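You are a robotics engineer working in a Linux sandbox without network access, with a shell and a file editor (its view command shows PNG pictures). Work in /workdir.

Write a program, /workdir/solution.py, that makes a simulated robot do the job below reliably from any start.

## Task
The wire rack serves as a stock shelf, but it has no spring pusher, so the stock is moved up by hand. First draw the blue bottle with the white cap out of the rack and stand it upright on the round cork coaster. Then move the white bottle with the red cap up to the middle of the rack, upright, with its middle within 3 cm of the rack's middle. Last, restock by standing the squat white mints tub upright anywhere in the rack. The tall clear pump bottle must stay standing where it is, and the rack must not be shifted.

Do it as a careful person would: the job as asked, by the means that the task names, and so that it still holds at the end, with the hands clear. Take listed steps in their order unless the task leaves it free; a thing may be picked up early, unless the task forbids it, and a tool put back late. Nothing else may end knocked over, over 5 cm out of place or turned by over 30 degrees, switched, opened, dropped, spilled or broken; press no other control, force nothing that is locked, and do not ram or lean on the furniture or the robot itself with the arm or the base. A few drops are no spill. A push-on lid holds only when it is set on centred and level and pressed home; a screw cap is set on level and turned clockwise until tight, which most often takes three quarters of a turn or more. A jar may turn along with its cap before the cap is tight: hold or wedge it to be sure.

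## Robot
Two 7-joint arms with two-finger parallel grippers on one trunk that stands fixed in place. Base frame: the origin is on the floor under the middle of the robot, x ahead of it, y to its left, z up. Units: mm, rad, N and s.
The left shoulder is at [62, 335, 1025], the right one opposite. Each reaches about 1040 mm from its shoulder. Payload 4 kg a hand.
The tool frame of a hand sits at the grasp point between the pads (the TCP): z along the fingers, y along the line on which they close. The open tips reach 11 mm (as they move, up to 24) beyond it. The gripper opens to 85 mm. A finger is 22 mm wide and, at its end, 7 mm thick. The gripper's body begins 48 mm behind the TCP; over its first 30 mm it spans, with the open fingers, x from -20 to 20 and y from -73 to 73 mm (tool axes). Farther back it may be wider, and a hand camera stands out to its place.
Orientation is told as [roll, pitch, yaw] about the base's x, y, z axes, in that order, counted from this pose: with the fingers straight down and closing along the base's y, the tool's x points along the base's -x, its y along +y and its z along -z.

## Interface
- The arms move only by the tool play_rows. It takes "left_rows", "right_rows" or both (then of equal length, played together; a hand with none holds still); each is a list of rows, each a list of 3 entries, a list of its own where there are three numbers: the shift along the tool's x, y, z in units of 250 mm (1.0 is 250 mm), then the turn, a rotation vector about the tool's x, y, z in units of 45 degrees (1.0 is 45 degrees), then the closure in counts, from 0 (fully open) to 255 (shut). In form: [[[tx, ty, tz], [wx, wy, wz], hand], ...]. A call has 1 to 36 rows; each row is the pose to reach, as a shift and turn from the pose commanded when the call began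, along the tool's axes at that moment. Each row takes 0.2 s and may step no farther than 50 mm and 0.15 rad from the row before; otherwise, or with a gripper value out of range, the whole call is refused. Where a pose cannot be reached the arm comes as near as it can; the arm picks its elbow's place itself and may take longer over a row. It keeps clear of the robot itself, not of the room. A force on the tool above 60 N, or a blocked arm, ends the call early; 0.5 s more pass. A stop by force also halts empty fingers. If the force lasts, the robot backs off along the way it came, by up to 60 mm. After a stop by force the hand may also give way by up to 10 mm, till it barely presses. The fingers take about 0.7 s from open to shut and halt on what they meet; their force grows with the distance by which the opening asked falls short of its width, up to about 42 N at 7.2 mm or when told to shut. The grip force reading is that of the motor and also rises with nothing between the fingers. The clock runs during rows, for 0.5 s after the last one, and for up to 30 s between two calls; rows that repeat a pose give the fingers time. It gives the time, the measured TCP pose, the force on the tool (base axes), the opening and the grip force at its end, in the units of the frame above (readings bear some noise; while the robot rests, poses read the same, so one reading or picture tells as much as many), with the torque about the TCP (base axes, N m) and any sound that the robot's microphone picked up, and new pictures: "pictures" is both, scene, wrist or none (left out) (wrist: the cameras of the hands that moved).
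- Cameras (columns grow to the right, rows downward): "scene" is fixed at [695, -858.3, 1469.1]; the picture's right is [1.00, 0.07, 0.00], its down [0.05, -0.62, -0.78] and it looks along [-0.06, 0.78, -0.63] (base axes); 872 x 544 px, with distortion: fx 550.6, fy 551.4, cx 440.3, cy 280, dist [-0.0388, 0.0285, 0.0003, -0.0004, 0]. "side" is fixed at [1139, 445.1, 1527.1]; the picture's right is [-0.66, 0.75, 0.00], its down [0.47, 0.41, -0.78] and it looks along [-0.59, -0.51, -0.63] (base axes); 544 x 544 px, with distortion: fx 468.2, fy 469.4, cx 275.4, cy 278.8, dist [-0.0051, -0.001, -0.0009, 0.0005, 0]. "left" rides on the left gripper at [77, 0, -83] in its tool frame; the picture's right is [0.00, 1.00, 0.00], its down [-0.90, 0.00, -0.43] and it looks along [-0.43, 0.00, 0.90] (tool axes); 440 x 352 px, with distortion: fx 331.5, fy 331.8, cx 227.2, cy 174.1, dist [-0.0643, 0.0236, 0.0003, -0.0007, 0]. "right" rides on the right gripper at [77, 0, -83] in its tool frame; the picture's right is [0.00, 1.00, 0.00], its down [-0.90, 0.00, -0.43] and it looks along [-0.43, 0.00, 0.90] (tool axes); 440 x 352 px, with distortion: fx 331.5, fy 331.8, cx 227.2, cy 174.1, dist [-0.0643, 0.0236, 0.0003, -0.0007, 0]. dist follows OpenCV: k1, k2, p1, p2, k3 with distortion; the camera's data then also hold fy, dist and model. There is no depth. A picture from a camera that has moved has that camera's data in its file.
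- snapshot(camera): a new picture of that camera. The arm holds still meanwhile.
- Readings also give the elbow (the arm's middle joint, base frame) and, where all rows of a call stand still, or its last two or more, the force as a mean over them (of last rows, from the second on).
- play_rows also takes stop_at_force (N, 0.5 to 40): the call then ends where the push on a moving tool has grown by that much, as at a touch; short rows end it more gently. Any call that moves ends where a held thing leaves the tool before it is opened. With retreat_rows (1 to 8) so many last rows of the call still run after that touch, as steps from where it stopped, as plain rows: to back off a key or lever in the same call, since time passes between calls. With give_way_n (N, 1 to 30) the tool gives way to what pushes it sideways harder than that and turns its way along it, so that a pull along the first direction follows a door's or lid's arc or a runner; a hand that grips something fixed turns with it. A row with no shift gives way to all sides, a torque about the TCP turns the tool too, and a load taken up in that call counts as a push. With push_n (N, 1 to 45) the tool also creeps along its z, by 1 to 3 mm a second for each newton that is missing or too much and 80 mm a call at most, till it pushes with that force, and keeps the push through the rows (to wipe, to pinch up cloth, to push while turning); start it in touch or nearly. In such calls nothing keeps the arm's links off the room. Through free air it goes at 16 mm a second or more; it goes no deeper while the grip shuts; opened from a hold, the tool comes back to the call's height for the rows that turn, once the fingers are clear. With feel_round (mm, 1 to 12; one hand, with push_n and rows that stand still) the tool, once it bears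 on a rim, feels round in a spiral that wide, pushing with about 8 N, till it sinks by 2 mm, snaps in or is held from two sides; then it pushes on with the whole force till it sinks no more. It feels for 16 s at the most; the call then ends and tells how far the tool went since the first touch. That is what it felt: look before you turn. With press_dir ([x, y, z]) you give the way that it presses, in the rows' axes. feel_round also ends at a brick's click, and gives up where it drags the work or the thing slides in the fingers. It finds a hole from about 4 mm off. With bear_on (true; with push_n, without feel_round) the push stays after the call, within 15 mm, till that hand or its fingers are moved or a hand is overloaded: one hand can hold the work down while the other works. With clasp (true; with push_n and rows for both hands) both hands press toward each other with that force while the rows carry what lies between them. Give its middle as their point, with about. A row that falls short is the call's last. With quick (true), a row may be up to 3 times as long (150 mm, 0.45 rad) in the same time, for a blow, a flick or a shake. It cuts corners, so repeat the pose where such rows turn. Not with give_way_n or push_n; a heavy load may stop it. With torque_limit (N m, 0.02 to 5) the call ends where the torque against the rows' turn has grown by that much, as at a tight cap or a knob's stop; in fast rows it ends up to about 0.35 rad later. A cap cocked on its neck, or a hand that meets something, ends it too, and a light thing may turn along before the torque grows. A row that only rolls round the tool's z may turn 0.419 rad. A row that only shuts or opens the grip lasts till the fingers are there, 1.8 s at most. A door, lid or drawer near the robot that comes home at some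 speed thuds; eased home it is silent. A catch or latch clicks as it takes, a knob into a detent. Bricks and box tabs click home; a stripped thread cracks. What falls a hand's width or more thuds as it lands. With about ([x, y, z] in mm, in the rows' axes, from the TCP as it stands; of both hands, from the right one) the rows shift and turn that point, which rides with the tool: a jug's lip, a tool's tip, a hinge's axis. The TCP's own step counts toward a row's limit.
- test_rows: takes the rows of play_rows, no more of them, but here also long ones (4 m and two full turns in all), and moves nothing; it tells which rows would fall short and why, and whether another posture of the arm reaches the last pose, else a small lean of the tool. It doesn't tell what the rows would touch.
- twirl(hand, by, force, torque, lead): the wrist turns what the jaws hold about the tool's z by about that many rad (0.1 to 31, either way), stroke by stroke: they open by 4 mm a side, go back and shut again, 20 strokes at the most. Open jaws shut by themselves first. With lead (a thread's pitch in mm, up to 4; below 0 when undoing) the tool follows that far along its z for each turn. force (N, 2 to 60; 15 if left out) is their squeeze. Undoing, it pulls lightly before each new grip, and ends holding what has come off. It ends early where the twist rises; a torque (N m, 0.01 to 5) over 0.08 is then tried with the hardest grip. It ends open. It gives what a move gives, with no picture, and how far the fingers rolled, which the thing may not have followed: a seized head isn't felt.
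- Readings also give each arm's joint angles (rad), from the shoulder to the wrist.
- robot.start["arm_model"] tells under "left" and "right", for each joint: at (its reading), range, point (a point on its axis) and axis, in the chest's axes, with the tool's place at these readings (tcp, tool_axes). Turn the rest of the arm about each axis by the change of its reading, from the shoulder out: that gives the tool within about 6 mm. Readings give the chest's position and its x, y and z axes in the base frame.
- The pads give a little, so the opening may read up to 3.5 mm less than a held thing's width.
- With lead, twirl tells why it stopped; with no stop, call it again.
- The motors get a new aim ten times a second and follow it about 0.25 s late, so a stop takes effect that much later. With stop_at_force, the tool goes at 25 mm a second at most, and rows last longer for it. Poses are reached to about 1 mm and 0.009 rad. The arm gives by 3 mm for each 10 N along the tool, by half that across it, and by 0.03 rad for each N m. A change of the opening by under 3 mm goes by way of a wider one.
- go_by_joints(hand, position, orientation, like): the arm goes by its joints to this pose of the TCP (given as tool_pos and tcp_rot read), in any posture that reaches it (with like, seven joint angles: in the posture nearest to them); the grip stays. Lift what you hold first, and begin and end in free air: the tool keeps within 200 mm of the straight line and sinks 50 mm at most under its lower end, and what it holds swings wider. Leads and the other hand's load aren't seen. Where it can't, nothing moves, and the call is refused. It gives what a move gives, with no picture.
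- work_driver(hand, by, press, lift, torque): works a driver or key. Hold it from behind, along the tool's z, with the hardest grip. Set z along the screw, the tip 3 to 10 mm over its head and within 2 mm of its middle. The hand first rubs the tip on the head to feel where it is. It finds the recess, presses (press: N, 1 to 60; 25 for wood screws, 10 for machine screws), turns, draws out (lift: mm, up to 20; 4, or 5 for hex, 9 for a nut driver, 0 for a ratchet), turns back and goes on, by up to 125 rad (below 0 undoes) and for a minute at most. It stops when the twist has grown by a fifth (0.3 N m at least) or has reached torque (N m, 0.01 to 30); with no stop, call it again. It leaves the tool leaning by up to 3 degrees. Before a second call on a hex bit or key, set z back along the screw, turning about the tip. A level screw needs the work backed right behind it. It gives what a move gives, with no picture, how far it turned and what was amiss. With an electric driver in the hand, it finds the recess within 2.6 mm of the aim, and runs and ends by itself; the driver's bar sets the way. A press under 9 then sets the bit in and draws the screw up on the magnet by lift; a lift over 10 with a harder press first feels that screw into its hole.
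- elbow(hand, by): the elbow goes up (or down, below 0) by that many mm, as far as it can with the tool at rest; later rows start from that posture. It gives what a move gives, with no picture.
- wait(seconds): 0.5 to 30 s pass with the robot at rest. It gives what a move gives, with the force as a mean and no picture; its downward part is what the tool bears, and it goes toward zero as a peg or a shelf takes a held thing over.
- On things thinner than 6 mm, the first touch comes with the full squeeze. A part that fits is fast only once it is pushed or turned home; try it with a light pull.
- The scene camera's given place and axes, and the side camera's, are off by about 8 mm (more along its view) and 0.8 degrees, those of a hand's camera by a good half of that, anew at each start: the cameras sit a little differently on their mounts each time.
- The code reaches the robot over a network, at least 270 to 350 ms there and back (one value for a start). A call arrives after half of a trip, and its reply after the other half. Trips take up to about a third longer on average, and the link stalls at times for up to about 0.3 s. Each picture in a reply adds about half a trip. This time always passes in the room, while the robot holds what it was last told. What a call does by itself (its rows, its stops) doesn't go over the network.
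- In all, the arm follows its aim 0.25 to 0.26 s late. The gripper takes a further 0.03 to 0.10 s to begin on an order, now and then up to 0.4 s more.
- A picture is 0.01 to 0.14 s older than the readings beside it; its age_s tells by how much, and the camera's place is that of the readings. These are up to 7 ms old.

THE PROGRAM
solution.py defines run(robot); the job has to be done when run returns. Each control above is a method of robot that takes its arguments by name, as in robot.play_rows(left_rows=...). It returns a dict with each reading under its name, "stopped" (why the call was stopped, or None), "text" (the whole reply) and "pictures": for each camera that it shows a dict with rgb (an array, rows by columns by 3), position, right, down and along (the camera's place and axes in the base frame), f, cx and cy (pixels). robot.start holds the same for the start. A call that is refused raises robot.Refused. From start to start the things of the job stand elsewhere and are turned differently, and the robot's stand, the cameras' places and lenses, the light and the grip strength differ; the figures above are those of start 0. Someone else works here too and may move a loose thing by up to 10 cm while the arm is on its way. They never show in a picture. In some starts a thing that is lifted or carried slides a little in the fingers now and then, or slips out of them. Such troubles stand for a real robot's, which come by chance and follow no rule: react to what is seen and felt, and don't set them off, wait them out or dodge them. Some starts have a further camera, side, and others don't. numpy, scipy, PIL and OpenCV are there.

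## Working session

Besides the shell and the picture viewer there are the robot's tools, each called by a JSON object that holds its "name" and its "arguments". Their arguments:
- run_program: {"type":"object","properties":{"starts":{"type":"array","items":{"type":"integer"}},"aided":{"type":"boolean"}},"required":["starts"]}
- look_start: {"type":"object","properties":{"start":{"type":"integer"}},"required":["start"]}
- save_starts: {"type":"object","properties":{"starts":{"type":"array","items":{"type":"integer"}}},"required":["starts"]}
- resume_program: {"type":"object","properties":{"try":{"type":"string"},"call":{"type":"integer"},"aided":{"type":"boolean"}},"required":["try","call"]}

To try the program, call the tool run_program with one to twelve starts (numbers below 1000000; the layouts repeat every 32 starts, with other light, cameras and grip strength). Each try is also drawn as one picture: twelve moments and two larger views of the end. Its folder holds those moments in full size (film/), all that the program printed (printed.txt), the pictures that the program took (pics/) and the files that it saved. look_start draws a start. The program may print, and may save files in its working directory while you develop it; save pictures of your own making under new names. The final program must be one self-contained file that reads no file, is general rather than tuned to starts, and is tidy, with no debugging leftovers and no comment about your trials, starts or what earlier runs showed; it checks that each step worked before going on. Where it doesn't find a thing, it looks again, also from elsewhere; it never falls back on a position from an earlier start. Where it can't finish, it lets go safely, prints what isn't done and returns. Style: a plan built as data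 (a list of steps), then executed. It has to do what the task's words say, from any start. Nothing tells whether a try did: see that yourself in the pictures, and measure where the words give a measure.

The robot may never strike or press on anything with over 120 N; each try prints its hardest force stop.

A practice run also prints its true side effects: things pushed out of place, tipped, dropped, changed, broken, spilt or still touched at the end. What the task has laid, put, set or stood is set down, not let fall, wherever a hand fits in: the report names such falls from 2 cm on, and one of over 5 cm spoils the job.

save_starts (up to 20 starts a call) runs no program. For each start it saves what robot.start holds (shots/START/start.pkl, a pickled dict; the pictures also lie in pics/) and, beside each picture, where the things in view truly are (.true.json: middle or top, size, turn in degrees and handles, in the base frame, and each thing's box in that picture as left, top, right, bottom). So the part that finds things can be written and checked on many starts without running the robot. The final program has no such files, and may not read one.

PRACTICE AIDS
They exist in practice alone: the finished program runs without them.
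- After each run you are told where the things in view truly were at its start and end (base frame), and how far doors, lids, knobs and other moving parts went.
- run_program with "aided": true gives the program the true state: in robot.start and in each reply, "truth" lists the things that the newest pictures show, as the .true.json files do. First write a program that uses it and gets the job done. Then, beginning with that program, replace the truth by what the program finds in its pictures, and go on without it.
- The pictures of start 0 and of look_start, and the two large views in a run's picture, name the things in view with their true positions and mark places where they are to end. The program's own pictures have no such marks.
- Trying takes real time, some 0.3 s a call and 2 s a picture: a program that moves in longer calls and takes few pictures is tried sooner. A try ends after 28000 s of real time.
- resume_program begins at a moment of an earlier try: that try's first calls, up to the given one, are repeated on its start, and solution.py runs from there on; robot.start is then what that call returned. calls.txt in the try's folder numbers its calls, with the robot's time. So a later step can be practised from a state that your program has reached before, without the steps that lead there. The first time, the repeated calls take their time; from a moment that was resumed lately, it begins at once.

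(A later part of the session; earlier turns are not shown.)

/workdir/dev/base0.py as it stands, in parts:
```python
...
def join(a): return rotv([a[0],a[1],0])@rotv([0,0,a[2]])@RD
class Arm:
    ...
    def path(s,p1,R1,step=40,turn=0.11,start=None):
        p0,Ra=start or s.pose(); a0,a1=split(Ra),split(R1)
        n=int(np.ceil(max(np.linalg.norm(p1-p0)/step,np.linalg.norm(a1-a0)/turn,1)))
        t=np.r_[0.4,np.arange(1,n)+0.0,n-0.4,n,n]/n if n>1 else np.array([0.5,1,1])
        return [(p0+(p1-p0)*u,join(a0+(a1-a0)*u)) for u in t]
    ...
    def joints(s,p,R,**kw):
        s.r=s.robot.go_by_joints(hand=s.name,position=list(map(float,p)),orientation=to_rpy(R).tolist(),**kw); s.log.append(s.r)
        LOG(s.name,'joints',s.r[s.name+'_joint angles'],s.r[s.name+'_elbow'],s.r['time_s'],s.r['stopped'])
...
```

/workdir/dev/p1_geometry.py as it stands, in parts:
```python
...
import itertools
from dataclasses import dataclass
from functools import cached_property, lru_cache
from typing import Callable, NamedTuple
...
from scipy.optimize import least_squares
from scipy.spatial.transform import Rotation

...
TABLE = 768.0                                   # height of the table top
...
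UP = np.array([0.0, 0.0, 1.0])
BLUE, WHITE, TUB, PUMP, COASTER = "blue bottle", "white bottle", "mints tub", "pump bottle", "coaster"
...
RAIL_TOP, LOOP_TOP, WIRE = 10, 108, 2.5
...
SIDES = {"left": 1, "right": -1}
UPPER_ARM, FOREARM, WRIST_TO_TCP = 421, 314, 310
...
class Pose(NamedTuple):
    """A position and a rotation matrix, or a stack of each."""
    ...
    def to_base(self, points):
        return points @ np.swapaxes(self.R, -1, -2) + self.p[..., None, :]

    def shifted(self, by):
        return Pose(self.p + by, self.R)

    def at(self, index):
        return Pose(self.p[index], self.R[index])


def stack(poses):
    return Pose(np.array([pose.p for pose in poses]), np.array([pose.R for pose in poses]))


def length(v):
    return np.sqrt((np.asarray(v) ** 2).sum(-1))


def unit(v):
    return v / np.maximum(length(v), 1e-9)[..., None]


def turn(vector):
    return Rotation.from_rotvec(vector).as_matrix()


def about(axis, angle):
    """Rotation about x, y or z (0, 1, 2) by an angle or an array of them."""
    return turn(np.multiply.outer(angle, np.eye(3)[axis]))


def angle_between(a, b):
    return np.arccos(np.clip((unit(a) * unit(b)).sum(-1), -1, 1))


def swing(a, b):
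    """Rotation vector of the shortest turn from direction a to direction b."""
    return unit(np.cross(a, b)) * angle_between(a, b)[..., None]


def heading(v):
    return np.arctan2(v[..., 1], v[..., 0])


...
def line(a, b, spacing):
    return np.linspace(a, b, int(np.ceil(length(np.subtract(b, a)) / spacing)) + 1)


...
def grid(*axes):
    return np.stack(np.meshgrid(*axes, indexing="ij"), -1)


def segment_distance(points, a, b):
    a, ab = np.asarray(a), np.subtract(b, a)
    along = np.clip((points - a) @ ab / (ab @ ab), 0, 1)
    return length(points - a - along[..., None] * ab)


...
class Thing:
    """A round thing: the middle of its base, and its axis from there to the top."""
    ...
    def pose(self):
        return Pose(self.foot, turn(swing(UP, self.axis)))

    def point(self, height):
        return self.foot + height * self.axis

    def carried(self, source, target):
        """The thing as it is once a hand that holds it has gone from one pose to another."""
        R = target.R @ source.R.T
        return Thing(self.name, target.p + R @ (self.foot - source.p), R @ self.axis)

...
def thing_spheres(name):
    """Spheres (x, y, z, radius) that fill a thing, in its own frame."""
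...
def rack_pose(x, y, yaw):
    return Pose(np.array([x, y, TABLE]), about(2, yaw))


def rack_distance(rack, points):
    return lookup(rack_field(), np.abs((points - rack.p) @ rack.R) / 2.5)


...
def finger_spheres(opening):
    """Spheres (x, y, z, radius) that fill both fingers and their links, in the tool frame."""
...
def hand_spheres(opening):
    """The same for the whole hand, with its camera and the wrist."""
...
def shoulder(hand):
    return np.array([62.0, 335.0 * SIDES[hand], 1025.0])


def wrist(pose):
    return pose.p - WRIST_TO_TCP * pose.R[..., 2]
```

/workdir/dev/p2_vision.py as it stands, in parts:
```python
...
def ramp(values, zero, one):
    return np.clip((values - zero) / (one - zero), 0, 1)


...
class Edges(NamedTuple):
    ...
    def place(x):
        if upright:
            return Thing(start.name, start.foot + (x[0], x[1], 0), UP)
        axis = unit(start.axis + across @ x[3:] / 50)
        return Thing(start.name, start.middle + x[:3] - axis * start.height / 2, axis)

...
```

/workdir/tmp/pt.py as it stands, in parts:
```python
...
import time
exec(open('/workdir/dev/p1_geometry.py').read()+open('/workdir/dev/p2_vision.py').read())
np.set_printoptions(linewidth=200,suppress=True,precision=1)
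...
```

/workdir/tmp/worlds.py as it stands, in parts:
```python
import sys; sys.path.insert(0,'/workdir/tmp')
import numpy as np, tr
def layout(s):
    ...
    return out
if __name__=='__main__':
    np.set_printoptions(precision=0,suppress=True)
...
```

View /workdir/start0/pics/000_scene.png

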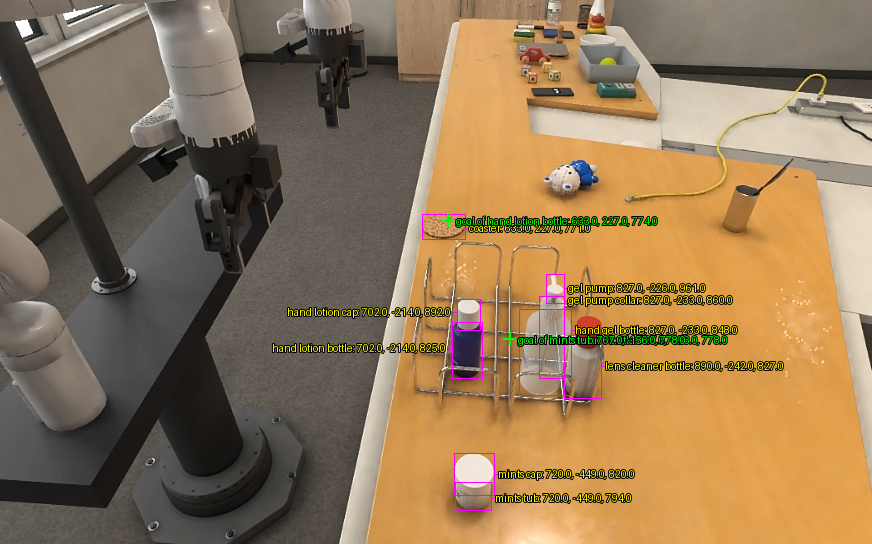

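```bash
cd /workdir && cat > dev/p3_planning.py <<'EOF'


# ---------------------------------------------------------------- planning

FINGERS_DOWN = np.diag([1.0, -1, -1])           # with the camera ahead
ORIGIN = Pose(np.zeros(3), np.eye(3))
LEVER = 200.0                                   # mm that count as much as one rad
REACH = 728                                     # from the shoulder to the wrist
FAR = 60.0                                      # a gap wider than this is of no interest
HOVER = 14.0                                    # the straight stretch of a lift or a set-down

# Where a thing may be gripped: (height, width, cost).
HOLDS = {
    BLUE: ((123, 34, 0), (131, 34, 0.8), (76, 48, 0.2), (54, 48, 0.3), (32, 48, 0.7)),
    WHITE: ((123, 37, 0), (131, 37, 0.8), (76, 52, 0.2), (54, 52, 0.3), (32, 52, 0.7)),
    TUB: ((48, 51, 0), (30, 50, 0.3)),
}


def to_path(pose):
    """A tool pose as a point of a path: position, lean and twist, all in mm."""
    R = pose.R.reshape(-1, 3, 3)
    lean = swing(-UP, R[:, :, 2])
    twist = heading((turn(-lean) @ R)[:, :, 0])
    return np.c_[pose.p.reshape(-1, 3), LEVER * lean[:, :2], LEVER * twist].reshape(*pose.p.shape[:-1], 6)


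def to_pose(points):
    flat = points.reshape(-1, 6)
    R = turn(flat[:, [3, 4, 4]] * (1, 1, 0) / LEVER) @ about(2, flat[:, 5] / LEVER) @ FINGERS_DOWN
    return Pose(points[..., :3], R.reshape(*points.shape[:-1], 3, 3))


def leaning(azimuth, lean):
    """The tool's axes with its fingers leaning from straight down to an azimuth, camera on top."""
    return about(2, azimuth) @ about(1, -lean) @ FINGERS_DOWN


def reach_margin(hand, pose):
    """Roughly how far (mm) the arm is from the end of its reach or of its wrist's joints."""
    arm = wrist(pose) - shoulder(hand)
    span, along = length(arm), unit(arm)
    bend = np.arccos(np.clip((span ** 2 + FOREARM ** 2 - UPPER_ARM ** 2) / (2 * span * FOREARM), -1, 1))
    forearm = np.cos(bend)[..., None] * along - np.sin(bend)[..., None] * unit(UP - along[..., 2:] * along)
    twist = np.abs(to_path(pose)[..., 5] / LEVER - heading(arm))
    return np.min([REACH - span, span - 300, LEVER * (1.9 - angle_between(forearm, pose.R[..., 2])),
                   LEVER * (2.4 - twist), LEVER * (1.45 - np.abs(heading(arm) + 0.0))], axis=0)


@dataclass
class Room:
    """What is known of the table and of what is on it."""
    rack: Pose
    things: dict
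    clutter: "Clutter"
    hands: dict                                 # the pose of each hand

    def replacing(self, thing):
        return replace(self, things={**self.things, thing.name: thing})

    def without(self, name):
        return replace(self, things={key: thing for key, thing in self.things.items() if key != name})

    def gaps(self, poses, spheres):
        """For each pose of a body, its gap to the table, the rack, the clutter and each thing."""
        centres = poses.to_base(spheres[:, :3])
        radii = np.broadcast_to(spheres[:, 3], centres.shape[:-1])
        obstacles = [(self.rack.p, 290, lambda points: rack_distance(self.rack, points)),
                     (self.rack.p, 1000, self.clutter.distance)]
        obstacles += [(thing.middle, 110, thing.distance) for thing in self.things.values()]
        gaps = [centres[..., 2] - TABLE - radii]
        low = gaps[0] < 260
        for middle, size, distance in obstacles:
            near = low & (np.abs(centres[..., 0] - middle[0]) < size + radii + 30)
            near &= np.abs(centres[..., 1] - middle[1]) < size + radii + 30
            gaps.append(np.full(radii.shape, FAR))
            gaps[-1][near] = distance(centres[near]) - radii[near]
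        return np.minimum(np.stack([gap.min(-1) for gap in gaps], -1), FAR)

    def arm_gaps(self, hand, poses):
        """The same for the arm: its forearm to the room, its hand to the other one, and its reach."""
        other = next(pose for name, pose in self.hands.items() if name != hand)
        forearm = wrist(poses) + 70 * unit(shoulder(hand) - wrist(poses))
        to_room = self.gaps(Pose(forearm, poses.R), np.array([[0, 0, 0, 55.0]])).min(-1)
        to_other = np.min([segment_distance(p, other.p, wrist(other)) for p in (poses.p, wrist(poses))], axis=0)
        return np.minimum(np.stack([to_room, to_other - 190, 9 + reach_margin(hand, poses)], -1), FAR)


class Body(NamedTuple):
    """A hand as it moves: how wide it is open, and what it holds (in the tool frame)."""
    hand: str
    opening: float
    load: Thing = None

    def gaps(self, room, poses):
        parts = [hand_spheres(round(self.opening))]
        if self.load is not None:
            spheres = thing_spheres(self.load.name)
            parts.append(np.c_[self.load.pose.to_base(spheres[:, :3]), spheres[:, 3]])
            room = room.without(self.load.name)
        return np.concatenate([room.gaps(poses, part) for part in parts] + [room.arm_gaps(self.hand, poses)], -1)


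def tightness(gaps):
    """The cost of narrow gaps."""
    return (np.exp((6 - np.maximum(gaps, -15)) / 4) + 0.25 * (1 - gaps / FAR) ** 2).sum(-1)


def find_path(room, body, start, goal, rounds=3):
    """A short path with wide gaps between two poses, as its corners; None if there is none.

    It may be as narrow as the ends only close to them. Corners are drawn at random, first
    round the ends and then round the best path, and a stretch is checked once it is wanted."""
    random = np.random.default_rng(0)
    ends = np.array([to_path(start), to_path(goal)])
    end_gaps = body.gaps(room, to_pose(ends))

    def density(points):
        gaps = body.gaps(room, to_pose(points))
        least = np.min([gap - 1.5 + 0.08 * length(points - end)[:, None] for gap, end in zip(end_gaps, ends)], axis=0)
        least = np.minimum(least, (3,) * (gaps.shape[1] - 1) + (8,))
        return np.where((gaps < least).any(-1), np.inf, 1 + 5 * tightness(gaps))

    def stretch_cost(a, b):
        coarse = density(line(a, b, 25))
        return length(b - a) * (coarse if np.isinf(coarse).any() or coarse.max() < 3 else density(line(a, b, 4))).mean()

    def corners_round(end, other):
        back = -to_pose(end).R[:, 2]
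        ways = np.vstack([UP, back, unit(UP + back), unit(shoulder(body.hand) + 300 * UP - end[:3])])
        if body.load is not None:
            ways = np.vstack([ways, unit(0.3 * UP + np.outer((1, -1), to_pose(end).R @ body.load.axis))])
        shifts = (ways[:, None] * np.array([15, 35, 70, 120, 180])[:, None]).reshape(-1, 3)
        drawn = unit(random.normal(size=(70, 3)) + UP + back / 2) * np.geomspace(12, 300, 70)[:, None]
        turned = (other - end)[3:] * random.uniform(size=(70, 1)) * ramp(length(drawn), 40, 200)[:, None]
        return end + np.vstack([np.c_[shifts, 0 * shifts], np.c_[drawn, turned + random.normal(size=(70, 3)) * np.abs(drawn) / 4]])

    between = np.linspace(*ends, 50) + random.normal((-40, 0, 110, 0, 0, 0), (80, 80, 70, 20, 20, 20), (50, 6))
    corners, best = np.vstack([corners_round(*ends), corners_round(*ends[::-1]), between]), None
    for _ in range(rounds):
        corners = np.vstack([ends, corners[np.isfinite(density(corners))]])
        found = cheapest_route(corners, density(corners), stretch_cost, np.inf if best is None else best.cost)
        best = found or best
        if best is None:
            corners = np.vstack([corners_round(*ends), corners_round(*ends[::-1]), corners_round(*ends)])
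        else:
            along = np.vstack([line(a, b, length(b - a) / 12) for a, b in zip(best.corners, best.corners[1:])])
            spread = 3 + 0.2 * np.minimum(length(along[:, None] - ends).min(-1, keepdims=True), 120)
            corners = np.vstack([best.corners[1:-1], along + random.normal(size=along.shape) * spread])
    return best


class Route(NamedTuple):
    corners: np.ndarray
    cost: float


def cheapest_route(corners, densities, stretch_cost, limit):
    """The cheapest way from corner 0 to corner 1. Costs are guessed until a stretch is on the way."""
    costs = length(corners[:, None] - corners) * np.sqrt(np.outer(densities, densities))
    checked = np.zeros(costs.shape, bool)
    for _ in range(250):
        totals, before = dijkstra(costs, indices=0, return_predecessors=True)
        if totals[1] >= limit:
            return None
        route = [1]
        while route[-1]:
            route.append(before[route[-1]])
        unchecked = [pair for pair in zip(route, route[1:]) if not checked[pair]]
        if not unchecked:
            return Route(corners[route[::-1]], totals[1])
        for a, b in unchecked:
            costs[a, b] = costs[b, a] = stretch_cost(corners[a], corners[b])
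            checked[a, b] = checked[b, a] = True
    return None


class Grasp(NamedTuple):
    """A way to take a thing and to put it down again."""
    hand: str
    width: float
    opening: float
    pick: Pose
    place: Pose
    goal: Thing
    cost: float


def grasp_poses(thing, height, short, leans, spins):
    """Tool poses that pinch a thing across its axis, by lean from that axis, side of the camera and spin."""
    lean, side, spin = grid(leans, (0, np.pi), spins).reshape(-1, 3).T
    R = thing.pose.R @ leaning(spin, lean) @ about(2, side)
    shape = (2 * len(leans), len(spins))
    return Pose((thing.point(height) - short * R[:, :, 2]).reshape(*shape, 3), R.reshape(*shape, 3, 3))


def grasp_costs(room, hand, thing, poses, width, opening):
    """How tight it is for a hand to stand open round a thing, and to close on it."""
    costs = np.full(poses.p.shape[:-1], np.inf)
    possible = (reach_margin(hand, poses) > 0) & (poses.R[..., 2, 2] < 0.2)
    if possible.any():
        poses = poses.at(possible)
        gaps = Body(hand, opening).gaps(room.replacing(thing), poses)
        closed = room.without(thing.name).gaps(poses, finger_spheres(width)).min(-1)
        costs[possible] = np.where(np.minimum(gaps.min(-1), closed) > 0, tightness(gaps) + np.exp(-closed / 2), np.inf)
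    return costs


def find_grasps(room, thing, goals, closely=False):
    """Grasps that serve to bring a thing to one of the goals (thing, cost), the best first."""
    step = np.radians(7.5 if closely else 15)
    leans, spins = np.arange(0, np.pi, step), np.arange(0, 2 * np.pi, step)
    styles = ((9, 0), (4.5, 0), (4.5, 12)) if closely else ((9, 0),)
    grasps = []
    for hand, (height, width, cost), (play, short) in itertools.product(SIDES, HOLDS[thing.name], styles):
        opening = width + 2 * play
        picks = grasp_poses(thing, height, short, leans, spins)
        pick_costs = grasp_costs(room, hand, thing, picks, width, opening)
        kinds = np.argsort(pick_costs.min(1))[:14]
        kinds = kinds[np.isfinite(pick_costs[kinds].min(1))]
        for goal, goal_cost in goals if len(kinds) else ():
            places = grasp_poses(goal, height, short, leans, spins).at(kinds)
            place_costs = grasp_costs(room, hand, goal, places, width, opening)
            start, end = to_path(picks.at(kinds)), to_path(places)
            effort = length(start[:, :, None, 3:] - end[:, None, :, 3:]) + length(start[..., 3:])[:, :, None] / 2
            totals = pick_costs[kinds][:, :, None] + place_costs[:, None] + effort / 500
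            for k in np.flatnonzero(np.isfinite(totals.min((1, 2)))):
                i, j = np.unravel_index(totals[k].argmin(), totals[k].shape)
                grasps.append(Grasp(hand, width, opening, picks.at((kinds[k], i)), places.at((k, j)), goal,
                                    totals[k, i, j] + cost + goal_cost + short / 12))
    return sorted(grasps, key=lambda grasp: grasp.cost)
EOF
python - <<'EOF'
import re
s=open('/workdir/dev/p1_geometry.py').read()
s=s.replace("from dataclasses import dataclass\n","from dataclasses import dataclass, replace\n").replace("from scipy.spatial.transform","from scipy.sparse.csgraph import dijkstra\nfrom scipy.spatial.transform")
open('/workdir/dev/p1_geometry.py','w').write(s)
EOF
cat > tmp/pl.py <<'EOF'
import sys,time,pickle,os; sys.path.insert(0,'/workdir/tmp')
import io,contextlib
exec(''.join(open('/workdir/dev/'+f).read() for f in ('p1_geometry.py','p2_vision.py','p3_planning.py')))
np.set_printoptions(linewidth=200,suppress=True,precision=1)
from worlds import layout
class NoClutter:
    def distance(s,p): return np.full(p.shape[:-1],200.)
def park(h): return Pose(np.array([480,SIDES[h]*480,1100.]),leaning(0,0.6))
def world(s):
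    with contextlib.redirect_stdout(io.StringIO()): L=layout(s)
    f=f'/workdir/tmp/w{s+32}.pkl'
    if os.path.exists(f):
        r,T=pickle.load(open(f,'rb')); things={n:Thing(n,*v) for n,v in T.items()}; rack=rack_pose(*r)
    else:
        rack=rack_pose(*L['rack'],np.radians(-1.3))
        things={n:Thing(n,*L[k]) for n,k in ((BLUE,'blue'),(WHITE,'white'),(PUMP,'pump'),(TUB,'tub'),(COASTER,'coaster'))}
        things[PUMP].spout=L['spout'] if L['spout'] is not None else things[PUMP].point(195)+[0,35,0]
        if s==8:
            c=things[BLUE].point(57.5); a=unit(np.array([0.0,1,0.08])); things[BLUE]=Thing(BLUE,c-57.5*a,a)
    return Room(rack,things,NoClutter(),{h:park(h) for h in SIDES})
def goals(room,name):
    if name==BLUE: return [(Thing(BLUE,room.things[COASTER].point(6),UP),0)]
    sp=[(0,0,0)] if name==WHITE else [(0,88,0),(0,-88,0)]
    out=[]
    for x,y,c in sp:
        t=Thing(name,room.rack.to_base(np.array([[x,y,RAIL_TOP]]))[0],UP)
        g=room.without(name).gaps(t.pose,thing_spheres(name))[2:]
        if g.min()>1: out.append((t,c+tightness(g)))
    return out
def desc(room,g,name):
    t=room.things[name]; z=g.pick.R[:,2]; z2=g.place.R[:,2]
    gp=Body(g.hand,g.opening).gaps(room,g.pick); gq=Body(g.hand,g.opening).gaps(room.replacing(g.goal),g.place)
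    return f"{g.hand[0]} c{g.cost:.1f} h{(g.pick.p-t.foot)@t.axis:.0f} op{g.opening-g.width:.0f} lean{np.degrees(angle_between(-z,t.axis)):.0f} az{np.degrees(heading(z)):.0f}>{np.degrees(heading(z2)):.0f} cam{'^' if g.place.R[2,0]>=-0.01 else 'v'} gap{gp[:-1].min():.1f}/{gq[:-1].min():.1f} reach{gp[-1]-9:.0f}/{gq[-1]-9:.0f}"
if __name__=='__main__':
  for s in [int(a) for a in sys.argv[1:] if a.isdigit()] or range(32):
    room=world(s)
    for name in (BLUE,WHITE,TUB):
        t0=time.time(); G=goals(room,name); gs=find_grasps(room,room.things[name],G); cl=''
        if not gs or gs[0].cost>3.5: gs=find_grasps(room,room.things[name],G,True); cl='*'
        t1=time.time()
        if not gs: print(s,name[:4],'NONE',len(G)); room=room.replacing(G[0][0]) if G else room; continue
        g=gs[0]; msg=''
        if 'paths' in sys.argv:
            load=room.things[name].carried(g.pick,ORIGIN)
            for rm,b,a,c in ((room,Body(g.hand,g.opening),park(g.hand),g.pick),(room,Body(g.hand,g.width,load),g.pick,g.place.shifted(HOVER*UP)),(room.replacing(g.goal),Body(g.hand,g.opening),g.place,park(g.hand))):
                t2=time.time(); r=find_path(rm,b,a,c)
                msg+=f" | {'NOPATH' if r is None else f'{len(r.corners)} L{length(np.diff(r.corners,axis=0)).sum():.0f} c{r.cost:.0f}'} {time.time()-t2:.1f}s"
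        print(s,name[:4],cl,desc(room,g,name),f'{t1-t0:.1f}s',msg,flush=True)
        room=room.replacing(g.goal)
EOF
(python tmp/pl.py 0 1 2 3 4 5 6 7 8 9 10 11 12 13 14 15 > tmp/o1.txt 2>&1 &  python tmp/pl.py 16 17 18 19 20 21 22 23 24 25 26 27 28 29 30 31 > tmp/o2.txt 2>&1; wait); cat tmp/o1.txt tmp/o2.txt
```

```text
0 blue  r c1.6 h123 op18 lean45 az-0>0 cam^ gap8.8/8.8 reach51/51 2.3s 
0 whit NONE 1
0 mint  r c2.3 h48 op18 lean15 az39>45 cam^ gap8.8/8.8 reach51/38 0.3s 
1 blue  l c1.5 h123 op18 lean45 az0>0 cam^ gap8.8/8.8 reach39/51 0.5s 
1 whit  r c2.1 h123 op18 lean30 az-30>-30 cam^ gap8.7/8.7 reach36/51 0.3s 
1 mint  r c2.2 h48 op18 lean15 az45>45 cam^ gap8.8/8.8 reach51/46 0.1s 
2 blue  l c1.6 h123 op18 lean45 az0>0 cam^ gap8.8/8.8 reach51/51 0.3s 
2 whit  l c1.7 h123 op18 lean30 az-15>-15 cam^ gap8.7/8.7 reach25/51 0.2s 
2 mint * l c6.9 h58 op9 lean30 az-30>-30 cam^ gap4.3/4.3 reach4/51 1.4s 
3 blue * r c7.4 h78 op9 lean83 az116>0 cam^ gap4.3/4.3 reach51/39 5.3s 
3 whit  l c2.2 h123 op18 lean60 az-56>-60 cam^ gap8.8/8.8 reach36/51 0.6s 
3 mint  r c2.3 h48 op18 lean15 az39>45 cam^ gap8.8/8.8 reach51/22 0.3s 
4 blue  l c1.6 h123 op18 lean45 az0>0 cam^ gap8.8/8.8 reach51/51 0.4s 
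4 whit  l c2.0 h123 op18 lean60 az-60>-60 cam^ gap8.8/8.8 reach32/51 0.3s 
4 mint * l c6.5 h48 op9 lean30 az-38>-30 cam^ gap4.5/3.7 reach1/51 2.2s 
5 blue  l c1.6 h123 op18 lean45 az15>15 cam^ gap8.8/8.8 reach51/51 0.4s 
5 whit  l c1.6 h123 op18 lean45 az0>0 cam^ gap8.8/8.8 reach51/51 0.3s 
5 mint * r c5.2 h48 op18 lean23 az22>22 cam^ gap8.8/1.7 reach51/18 1.9s 
6 blue  l c1.6 h123 op18 lean45 az0>0 cam^ gap8.8/8.8 reach51/51 0.4s 
6 whit  r c1.6 h123 op18 lean45 az0>0 cam^ gap8.8/8.8 reach51/51 0.3s 
6 mint  r c3.3 h48 op18 lean30 az75>75 camv gap8.8/8.8 reach33/2 0.2s 
7 blue  l c1.9 h123 op18 lean45 az-30>-30 cam^ gap8.8/8.8 reach51/51 0.4s 
7 whit  l c1.6 h123 op18 lean45 az-15>-15 cam^ gap8.8/8.8 reach51/51 0.3s 
7 mint * r c5.7 h48 op18 lean23 az22>22 cam^ gap8.8/1.7 reach51/1 1.7s 
8 blue * l c5.1 h123 op18 lean90 az31>37 cam^ gap5.1/9.0 reach25/51 4.5s 
8 whit  r c1.5 h123 op18 lean45 az0>0 cam^ gap8.8/8.8 reach51/51 0.3s 
8 mint  r c2.7 h48 op18 lean30 az75>75 camv gap8.8/8.8 reach42/19 0.2s 
9 blue NONE 1
9 whit * l c8.7 h126 op9 lean75 az18>-53 cam^ gap4.0/4.3 reach1/51 3.6s 
9 mint * l c6.9 h55 op9 lean53 az0>0 cam^ gap4.3/4.3 reach44/51 2.1s 
10 blue  l c1.5 h123 op18 lean45 az0>0 cam^ gap8.8/8.8 reach51/51 0.6s 
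10 whit * l c3.9 h123 op18 lean52 az-60>-8 cam^ gap8.3/8.8 reach17/51 2.9s 
10 mint * r c3.7 h48 op18 lean30 az68>68 camv gap8.8/4.9 reach51/18 2.7s 
11 blue  l c1.6 h123 op18 lean45 az-15>-15 cam^ gap8.8/8.8 reach33/51 0.6s 
11 whit * r c8.6 h142 op9 lean22 az7>7 cam^ gap3.2/4.3 reach1/51 1.7s 
11 mint  r c2.2 h48 op18 lean15 az45>45 cam^ gap8.8/8.8 reach51/50 0.2s 
12 blue  l c1.5 h123 op18 lean45 az0>0 cam^ gap8.8/8.8 reach51/51 0.5s 
12 whit  l c2.4 h123 op18 lean45 az30>30 cam^ gap8.8/8.8 reach26/51 0.3s 
12 mint * l c3.5 h48 op18 lean22 az-38>-53 cam^ gap8.8/6.0 reach3/19 2.0s 
13 blue  l c1.6 h123 op18 lean45 az0>0 cam^ gap8.8/8.8 reach51/51 0.5s 
13 whit  l c1.6 h123 op18 lean45 az0>0 cam^ gap8.8/8.8 reach51/51 0.3s 
13 mint * l c6.0 h48 op9 lean30 az-30>-30 cam^ gap4.5/3.7 reach12/51 2.5s 
14 blue  l c1.6 h123 op18 lean45 az-15>-15 cam^ gap8.8/8.8 reach51/51 0.5s 
14 whit  r c1.7 h123 op18 lean45 az-15>-15 cam^ gap8.8/8.8 reach46/51 0.4s 
14 mint  r c3.1 h48 op18 lean30 az75>75 camv gap8.8/8.8 reach26/3 0.2s 
15 blue  l c1.5 h123 op18 lean45 az0>0 cam^ gap8.8/8.8 reach32/51 0.4s 
15 whit  l c2.8 h123 op18 lean60 az-30>-30 cam^ gap7.2/8.8 reach18/51 0.2s 
15 mint * r c3.8 h48 op18 lean30 az58>68 camv gap8.8/5.0 reach16/13 1.9s 
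16 blue  l c1.6 h123 op18 lean15 az0>0 cam^ gap8.3/8.3 reach51/48 2.5s 
16 whit  l c1.7 h123 op18 lean30 az-15>-15 cam^ gap8.7/8.7 reach51/51 0.5s 
16 mint * l c3.3 h48 op18 lean23 az-53>-90 cam^ gap8.8/8.8 reach26/1 2.4s 
17 blue  r c1.6 h123 op18 lean45 az15>15 cam^ gap8.8/8.8 reach51/43 0.4s 
17 whit NONE 1
17 mint  r c2.7 h48 op18 lean15 az45>45 cam^ gap8.8/8.8 reach35/2 0.1s 
18 blue  l c1.5 h123 op18 lean45 az0>0 cam^ gap8.8/8.8 reach51/51 0.3s 
18 whit * l c5.9 h123 op18 lean52 az-60>0 cam^ gap4.8/8.8 reach17/51 1.7s 
18 mint  r c3.1 h48 op18 lean30 az75>75 camv gap8.8/8.8 reach51/1 0.3s 
19 blue  l c1.5 h123 op18 lean45 az0>0 cam^ gap8.8/8.8 reach51/51 0.3s 
19 whit  l c1.7 h123 op18 lean45 az-15>-15 cam^ gap8.8/8.8 reach49/51 0.4s 
19 mint * r c7.4 h55 op9 lean52 az37>0 cam^ gap4.3/4.3 reach51/51 1.8s 
20 blue * l c5.3 h123 op18 lean15 az-96>68 camv gap3.0/8.3 reach51/47 7.4s 
20 whit  r c2.8 h76 op18 lean60 az29>0 cam^ gap8.8/8.8 reach51/51 0.4s 
20 mint  r c2.3 h48 op18 lean15 az41>45 cam^ gap8.8/8.8 reach51/48 0.3s 
21 blue  l c1.6 h123 op18 lean45 az-15>-15 cam^ gap8.8/8.8 reach51/51 0.2s 
21 whit  r c1.6 h123 op18 lean45 az0>0 cam^ gap8.8/8.8 reach50/51 0.2s 
21 mint * r c5.3 h48 op18 lean23 az22>22 cam^ gap8.8/1.7 reach51/9 0.9s 
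22 blue  l c1.6 h123 op18 lean15 az0>0 cam^ gap8.3/8.3 reach51/51 0.8s 
22 whit  r c1.6 h123 op18 lean15 az0>0 cam^ gap8.7/8.7 reach51/51 0.7s 
22 mint  r c1.9 h48 op18 lean0 az0>0 cam^ gap8.8/8.8 reach51/41 0.2s 
23 blue * l c7.3 h121 op9 lean97 az3>60 camv gap4.3/4.3 reach24/51 3.0s 
23 whit * l c4.3 h131 op18 lean75 az-67>-68 cam^ gap5.8/9.0 reach7/51 2.1s 
23 mint * r c6.9 h55 op9 lean52 az-0>0 cam^ gap4.3/4.3 reach51/51 1.7s 
24 blue  l c1.6 h123 op18 lean45 az0>0 cam^ gap8.8/8.8 reach51/51 0.4s 
24 whit  l c1.7 h123 op18 lean45 az0>0 cam^ gap8.8/8.8 reach25/51 0.3s 
24 mint * r c7.1 h48 op18 lean53 az-0>0 cam^ gap8.8/2.3 reach51/51 1.6s 
25 blue  l c1.6 h123 op18 lean45 az-0>0 cam^ gap8.8/8.8 reach51/51 0.9s 
25 whit  r c2.0 h123 op18 lean45 az46>45 cam^ gap8.8/8.8 reach51/51 0.4s 
25 mint  r c2.3 h48 op18 lean15 az43>45 cam^ gap8.8/8.8 reach51/42 0.3s 
26 blue  l c1.6 h123 op18 lean45 az-30>-30 cam^ gap8.8/8.8 reach51/51 0.7s 
26 whit * r c8.7 h142 op9 lean22 az7>7 cam^ gap3.2/4.3 reach0/51 2.0s 
26 mint  r c2.2 h48 op18 lean15 az45>45 cam^ gap8.8/8.8 reach51/47 0.2s 
27 blue * l c7.9 h76 op9 lean90 az-16>52 cam^ gap4.3/4.3 reach6/51 3.9s 
27 whit  l c2.1 h123 op18 lean45 az0>0 cam^ gap8.8/8.8 reach44/51 0.2s 
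27 mint * l c7.1 h55 op9 lean52 az-7>0 cam^ gap4.3/4.3 reach19/51 1.3s 
28 blue * l c10.8 h38 op9 lean60 az-79>30 cam^ gap1.2/4.3 reach17/51 4.7s 
28 whit NONE 1
28 mint * r c3.5 h48 op18 lean23 az53>52 cam^ gap8.8/5.1 reach51/6 1.5s 
29 blue  l c1.5 h123 op18 lean45 az1>0 cam^ gap8.8/8.8 reach51/51 0.5s 
29 whit  l c3.1 h76 op18 lean60 az29>45 cam^ gap8.8/8.8 reach40/51 0.3s 
29 mint * l c4.6 h48 op18 lean23 az1>52 cam^ gap7.8/5.1 reach10/10 2.3s 
30 blue * l c9.4 h133 op9 lean82 az35>-68 camv gap4.3/4.3 reach51/51 5.5s 
30 whit  r c2.3 h123 op18 lean45 az-0>0 cam^ gap8.8/8.8 reach13/51 0.2s 
30 mint  r c2.2 h48 op18 lean15 az56>60 cam^ gap8.8/8.8 reach51/33 0.3s 
31 blue  l c1.6 h123 op18 lean45 az-15>-15 cam^ gap8.8/8.8 reach51/51 0.4s 
31 whit  r c1.7 h123 op18 lean45 az0>0 cam^ gap8.8/8.8 reach31/51 0.3s 
31 mint * r c7.4 h55 op9 lean52 az37>0 cam^ gap4.3/4.3 reach51/51 1.4s 
```

```bash
cd /workdir && python - <<'EOF'
s=open('dev/p3_planning.py').read()
i=s.index("class Grasp(NamedTuple)")
s=s[:i]+'''class Grip(NamedTuple):
    """A hand, the stretch of a thing that it pinches, and how wide it opens for that."""
    hand: str
    hold: tuple
    opening: float

    def costs(self, room, thing, ways):
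        """How tight it is to stand open round a thing in these ways, and to close on it."""
        poses, costs = pinching(thing, ways), np.full(ways.shape[:-1], np.inf)
        possible = (reach_margin(self.hand, poses) > -12) & (poses.R[..., 2, 2] < 0.2)
        if possible.any():
            poses, room = poses.at(possible), room.without(thing.name).replacing(thing)
            closed = room.gaps(poses, finger_spheres(self.hold[2]))
            closed[:, -1] = 3 * closed[:, -1] + 12 + 20 * (closed[:, -1] > -2)
            costs[possible] = tightness(Body(self.hand, self.opening).gaps(room, poses)) + np.exp(3 - closed.min(-1)) / 4
        return costs

    def looseness(self, thing, ways):
        """The cost of a pinch that covers little of the thing, or lies below its middle."""
        height, ahead, lean = (ways[..., [i]] for i in range(3))
        up = np.arange(*self.hold[:2]) + 0.5 - height
        x, z = up * np.sin(lean) - ahead * np.cos(lean), -up * np.cos(lean) - ahead * np.sin(lean)
        covered = (ramp(np.abs(x), 15, 5) * ramp(np.abs(z - 3), 22, 12)).sum(-1)
        return (16 / (covered + 0.5)) ** 2 + ramp(height[..., 0], thing.height / 2, 0)


class Grasp(NamedTuple):
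    """A way to take a thing and to put it down again."""
    cost: float
    grip: Grip
    ways: np.ndarray                            # at the pick and at the place
    goal: "Goal"


class Goal(NamedTuple):
    thing: Thing
    cost: float


def pinching(thing, ways):
    """Tool poses across a thing's axis, each given by the TCP's height and offset ahead, the
    lean from the axis, the side of the camera and the spin round the axis."""
    height, ahead, lean, side, spin = ways.reshape(-1, 5).T
    p = thing.pose.to_base(np.c_[ahead * np.cos(spin), ahead * np.sin(spin), height])
    R = thing.pose.R @ leaning(spin, lean) @ about(2, side)
    return Pose(p.reshape(*ways.shape[:-1], 3), R.reshape(*ways.shape[:-1], 3, 3))


def effort(picks, places):
    """A small cost for turning the hand, which settles the choice where there is room."""
    start, end = to_path(picks)[..., 3:], to_path(places)[..., 3:]
    return (length(start - end) + length(start - to_path(Pose(UP, leaning(0, 0.7)))[3:]) / 2) / 500


def rough_grasps(room, thing, grip, goals):
    """The best grasp for each goal out of a coarse set."""
    step = np.radians(15)
    ways = grid(line(grip.hold[0] + 15, grip.hold[1], 20), [0], np.arange(0, np.pi, step), (0, np.pi),
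                np.arange(0, 2 * np.pi, step))
    ways = ways.reshape(-1, *ways.shape[-2:])
    pick_costs = grip.costs(room, thing, ways) + grip.looseness(thing, ways)
    for goal in goals:
        reached = (reach_margin(grip.hand, pinching(goal.thing, ways)) > 0) & (pinching(goal.thing, ways).R[..., 2, 2] < 0.2)
        kinds = np.argsort(np.where(reached.any(1), pick_costs.min(1), np.inf))[:24]
        totals = (pick_costs[kinds][:, :, None] + grip.costs(room, goal.thing, ways[kinds])[:, None]
                  + effort(pinching(thing, ways[kinds][:, :, None]), pinching(goal.thing, ways[kinds][:, None])))
        for _ in range(2):
            k, i, j = np.unravel_index(totals.argmin(), totals.shape)
            yield Grasp(totals[k, i, j] + goal.cost, grip, ways[kinds[k], [i, j]], goal)
            totals[np.abs(ways[kinds, 0, 2:4] - ways[kinds[k], 0, 2:4]).sum(-1) < 2.5 * step] = np.inf


def refined(room, thing, grasp):
    """The grasp after a search among ever smaller changes to it."""
    random, grip = np.random.default_rng(0), grasp.grip
    for scale in np.geomspace(1, 0.15, 7):
        changes = random.normal(size=(70, 6)) * (8, 5, 0.15, 0, 0.15, 0.15) * scale * np.arange(70)[:, None] ** 0.3 / 3
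        picks, places = grasp.ways[0] + changes[:, :5], grasp.ways[1] + changes[:, [0, 1, 2, 3, 5]]
        totals = (grip.costs(room, thing, picks) + grip.costs(room, grasp.goal.thing, places) + grasp.goal.cost
                  + grip.looseness(thing, picks) + effort(pinching(thing, picks), pinching(grasp.goal.thing, places)))
        best = totals.argmin()
        grasp = grasp._replace(cost=totals[best], ways=np.array([picks[best], places[best]]))
    return grasp


def find_grasps(room, thing, goals):
    """Grasps that serve to bring a thing to one of the goals, the best first."""
    grips = [Grip(hand, hold, hold[2] + 2 * play) for hand in SIDES for hold in HOLDS[thing.name] for play in (9, 4)]
    rough = [grasp for grip in grips for grasp in rough_grasps(room, thing, grip, goals) if np.isfinite(grasp.cost)]
    best = sorted(rough, key=lambda grasp: grasp.cost)[:10]
    return sorted((refined(room, thing, grasp) for grasp in best), key=lambda grasp: grasp.cost)
'''
a=s.index("# Where a thing may be gripped"); b=s.index("def to_path")
s=s[:a]+'''# The stretches of each thing that may be pinched: (lowest height, highest, width).
HOLDS = {BLUE: ((108, 142, 34), (6, 90, 48)), WHITE: ((108, 142, 37), (6, 90, 52)), TUB: ((4, 61, 51),)}


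'''+s[b:]
s=s.replace("REACH = 728 ","REACH = 732 ").replace("9 + reach_margin(hand, poses)","2 + reach_margin(hand, poses)").replace("(3,) * (gaps.shape[1] - 1) + (8,))","3)")
open('dev/p3_planning.py','w').write(s)
t=open('tmp/pl.py').read()
a=t.index("def goals")
t=t[:a]+'''def goals(room,name):
    if name==BLUE: return [Goal(Thing(BLUE,room.things[COASTER].point(6),UP),0)]
    sp=[(0,0,0),(0,12,.4),(0,-12,.4)] if name==WHITE else [(0,s*y,0) for s in (1,-1) for y in (80,90,100)]
    out=[]
    for x,y,c in sp:
        t=Thing(name,room.rack.to_base(np.array([[x,y,RAIL_TOP]]))[0],UP)
        g=room.without(name).gaps(t.pose,thing_spheres(name))[2:]
        if g.min()>1: out.append(Goal(t,c+tightness(g)))
    return out
def desc(room,g,name):
    t=room.things[name]; pick,place=pinching(t,g.ways[0]),pinching(g.goal.thing,g.ways[1]); z=pick.R[:,2]; z2=place.R[:,2]; b=Body(g.grip.hand,g.grip.opening)
    gp=b.gaps(room.without(name),pick); gq=b.gaps(room.without(name),place)
    return f"{b.hand[0]} c{g.cost:.1f} h{g.ways[0,0]:.0f}{g.ways[0,1]:+.0f} loose{g.grip.looseness(t,g.ways[0]):.1f} op{g.grip.opening-g.grip.hold[2]:.0f} lean{np.degrees(g.ways[0,2]):.0f} az{np.degrees(heading(z)):.0f}>{np.degrees(heading(z2)):.0f} {'^' if g.ways[0,3]==0 else 'v'} gap{gp[:-1].min():.1f}/{gq[:-1].min():.1f} reach{gp[-1]-2:.0f}/{gq[-1]-2:.0f}"
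if __name__=='__main__':
  for s in [int(a) for a in sys.argv[1:] if a.isdigit()] or range(32):
    room=world(s)
    for name in (BLUE,WHITE,TUB):
        t0=time.time(); G=goals(room,name); gs=find_grasps(room,room.things[name],G); cl=''
        t1=time.time()
        if not gs: print(s,name[:4],'NONE',len(G)); room=room.replacing(G[0][0]) if G else room; continue
        g=gs[0]; msg=''
        if 'paths' in sys.argv:
            pick,place=pinching(room.things[name],g.ways[0]),pinching(g.goal.thing,g.ways[1]); h=g.grip.hand
            load=room.things[name].carried(pick,ORIGIN)
            for rm,b,a,c in ((room,Body(h,g.grip.opening),park(h),pick),(room,Body(h,g.grip.hold[2],load),pick,place.shifted(HOVER*UP)),(room.replacing(g.goal.thing),Body(h,g.grip.opening),place,park(h))):
                t2=time.time(); r=find_path(rm,b,a,c)
                msg+=f" | {'NOPATH' if r is None else f'{len(r.corners)} L{length(np.diff(r.corners,axis=0)).sum():.0f} c{r.cost:.0f}'} {time.time()-t2:.1f}s"
        if g.cost>4 or 'all' in sys.argv: print(s,name[:4],cl,desc(room,g,name),f'{t1-t0:.1f}s',msg,flush=True)
        room=room.replacing(g.goal.thing)
'''
open('tmp/pl.py','w').write(t)
EOF
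export OMP_NUM_THREADS=1 OPENBLAS_NUM_THREADS=1
(python tmp/pl.py 0 1 2 3 4 5 6 7 8 9 10 11 12 13 14 15 > tmp/o1.txt 2>&1 &  python tmp/pl.py 16 17 18 19 20 21 22 23 24 25 26 27 28 29 30 31 > tmp/o2.txt 2>&1; wait); cat tmp/o1.txt tmp/o2.txt
```

```text
0 whit  r c6.7 h150+2 loose1.9 op18 lean20 az-2>-26 ^ gap2.7/42.6 reach8/54 6.4s 
3 blue  r c4.8 h48-10 loose0.8 op18 lean66 az102>13 ^ gap8.2/32.3 reach58/58 5.8s 
9 blue  l c7.7 h123-19 loose1.5 op18 lean97 az-21>-31 ^ gap3.1/35.4 reach16/58 4.0s 
9 whit  l c4.7 h135-15 loose0.8 op18 lean76 az14>-50 ^ gap8.2/40.2 reach16/58 5.6s 
9 mint  l c4.1 h39-11 loose0.6 op18 lean47 az-15>-6 ^ gap21.1/6.2 reach58/58 4.9s 
17 whit  r c12.6 h153-1 loose4.3 op18 lean33 az-3>10 ^ gap-0.0/37.5 reach2/58 6.2s 
18 whit  l c4.5 h137-11 loose0.6 op18 lean51 az-56>-38 ^ gap13.9/20.1 reach39/58 6.6s 
19 mint  r c4.7 h42-11 loose0.6 op18 lean47 az43>-5 ^ gap23.8/7.2 reach58/58 5.8s 
23 mint  r c4.5 h40-1 loose0.4 op18 lean50 az12>13 ^ gap21.3/4.5 reach58/58 4.7s 
26 whit  r c4.4 h147-1 loose1.1 op18 lean24 az9>-6 ^ gap6.5/30.0 reach9/58 4.0s 
27 blue  l c5.4 h121-17 loose1.2 op18 lean73 az-58>67 v gap6.6/52.8 reach17/58 3.7s 
27 mint  l c4.4 h39-10 loose0.5 op18 lean47 az-31>-6 ^ gap20.4/6.3 reach42/58 3.3s 
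28 blue  l c5.7 h46-13 loose1.0 op18 lean60 az-84>39 ^ gap5.1/28.8 reach10/58 2.8s 
28 whit  l c14.8 h31-15 loose1.4 op18 lean62 az-61>-53 ^ gap0.3/1.9 reach2/58 3.6s 
30 blue  l c4.6 h143-10 loose1.0 op18 lean33 az31>-83 v gap8.8/60.0 reach58/48 3.8s 
31 mint  r c4.3 h59+0 loose0.7 op18 lean33 az55>54 v gap23.0/6.4 reach35/10 4.1s 
```

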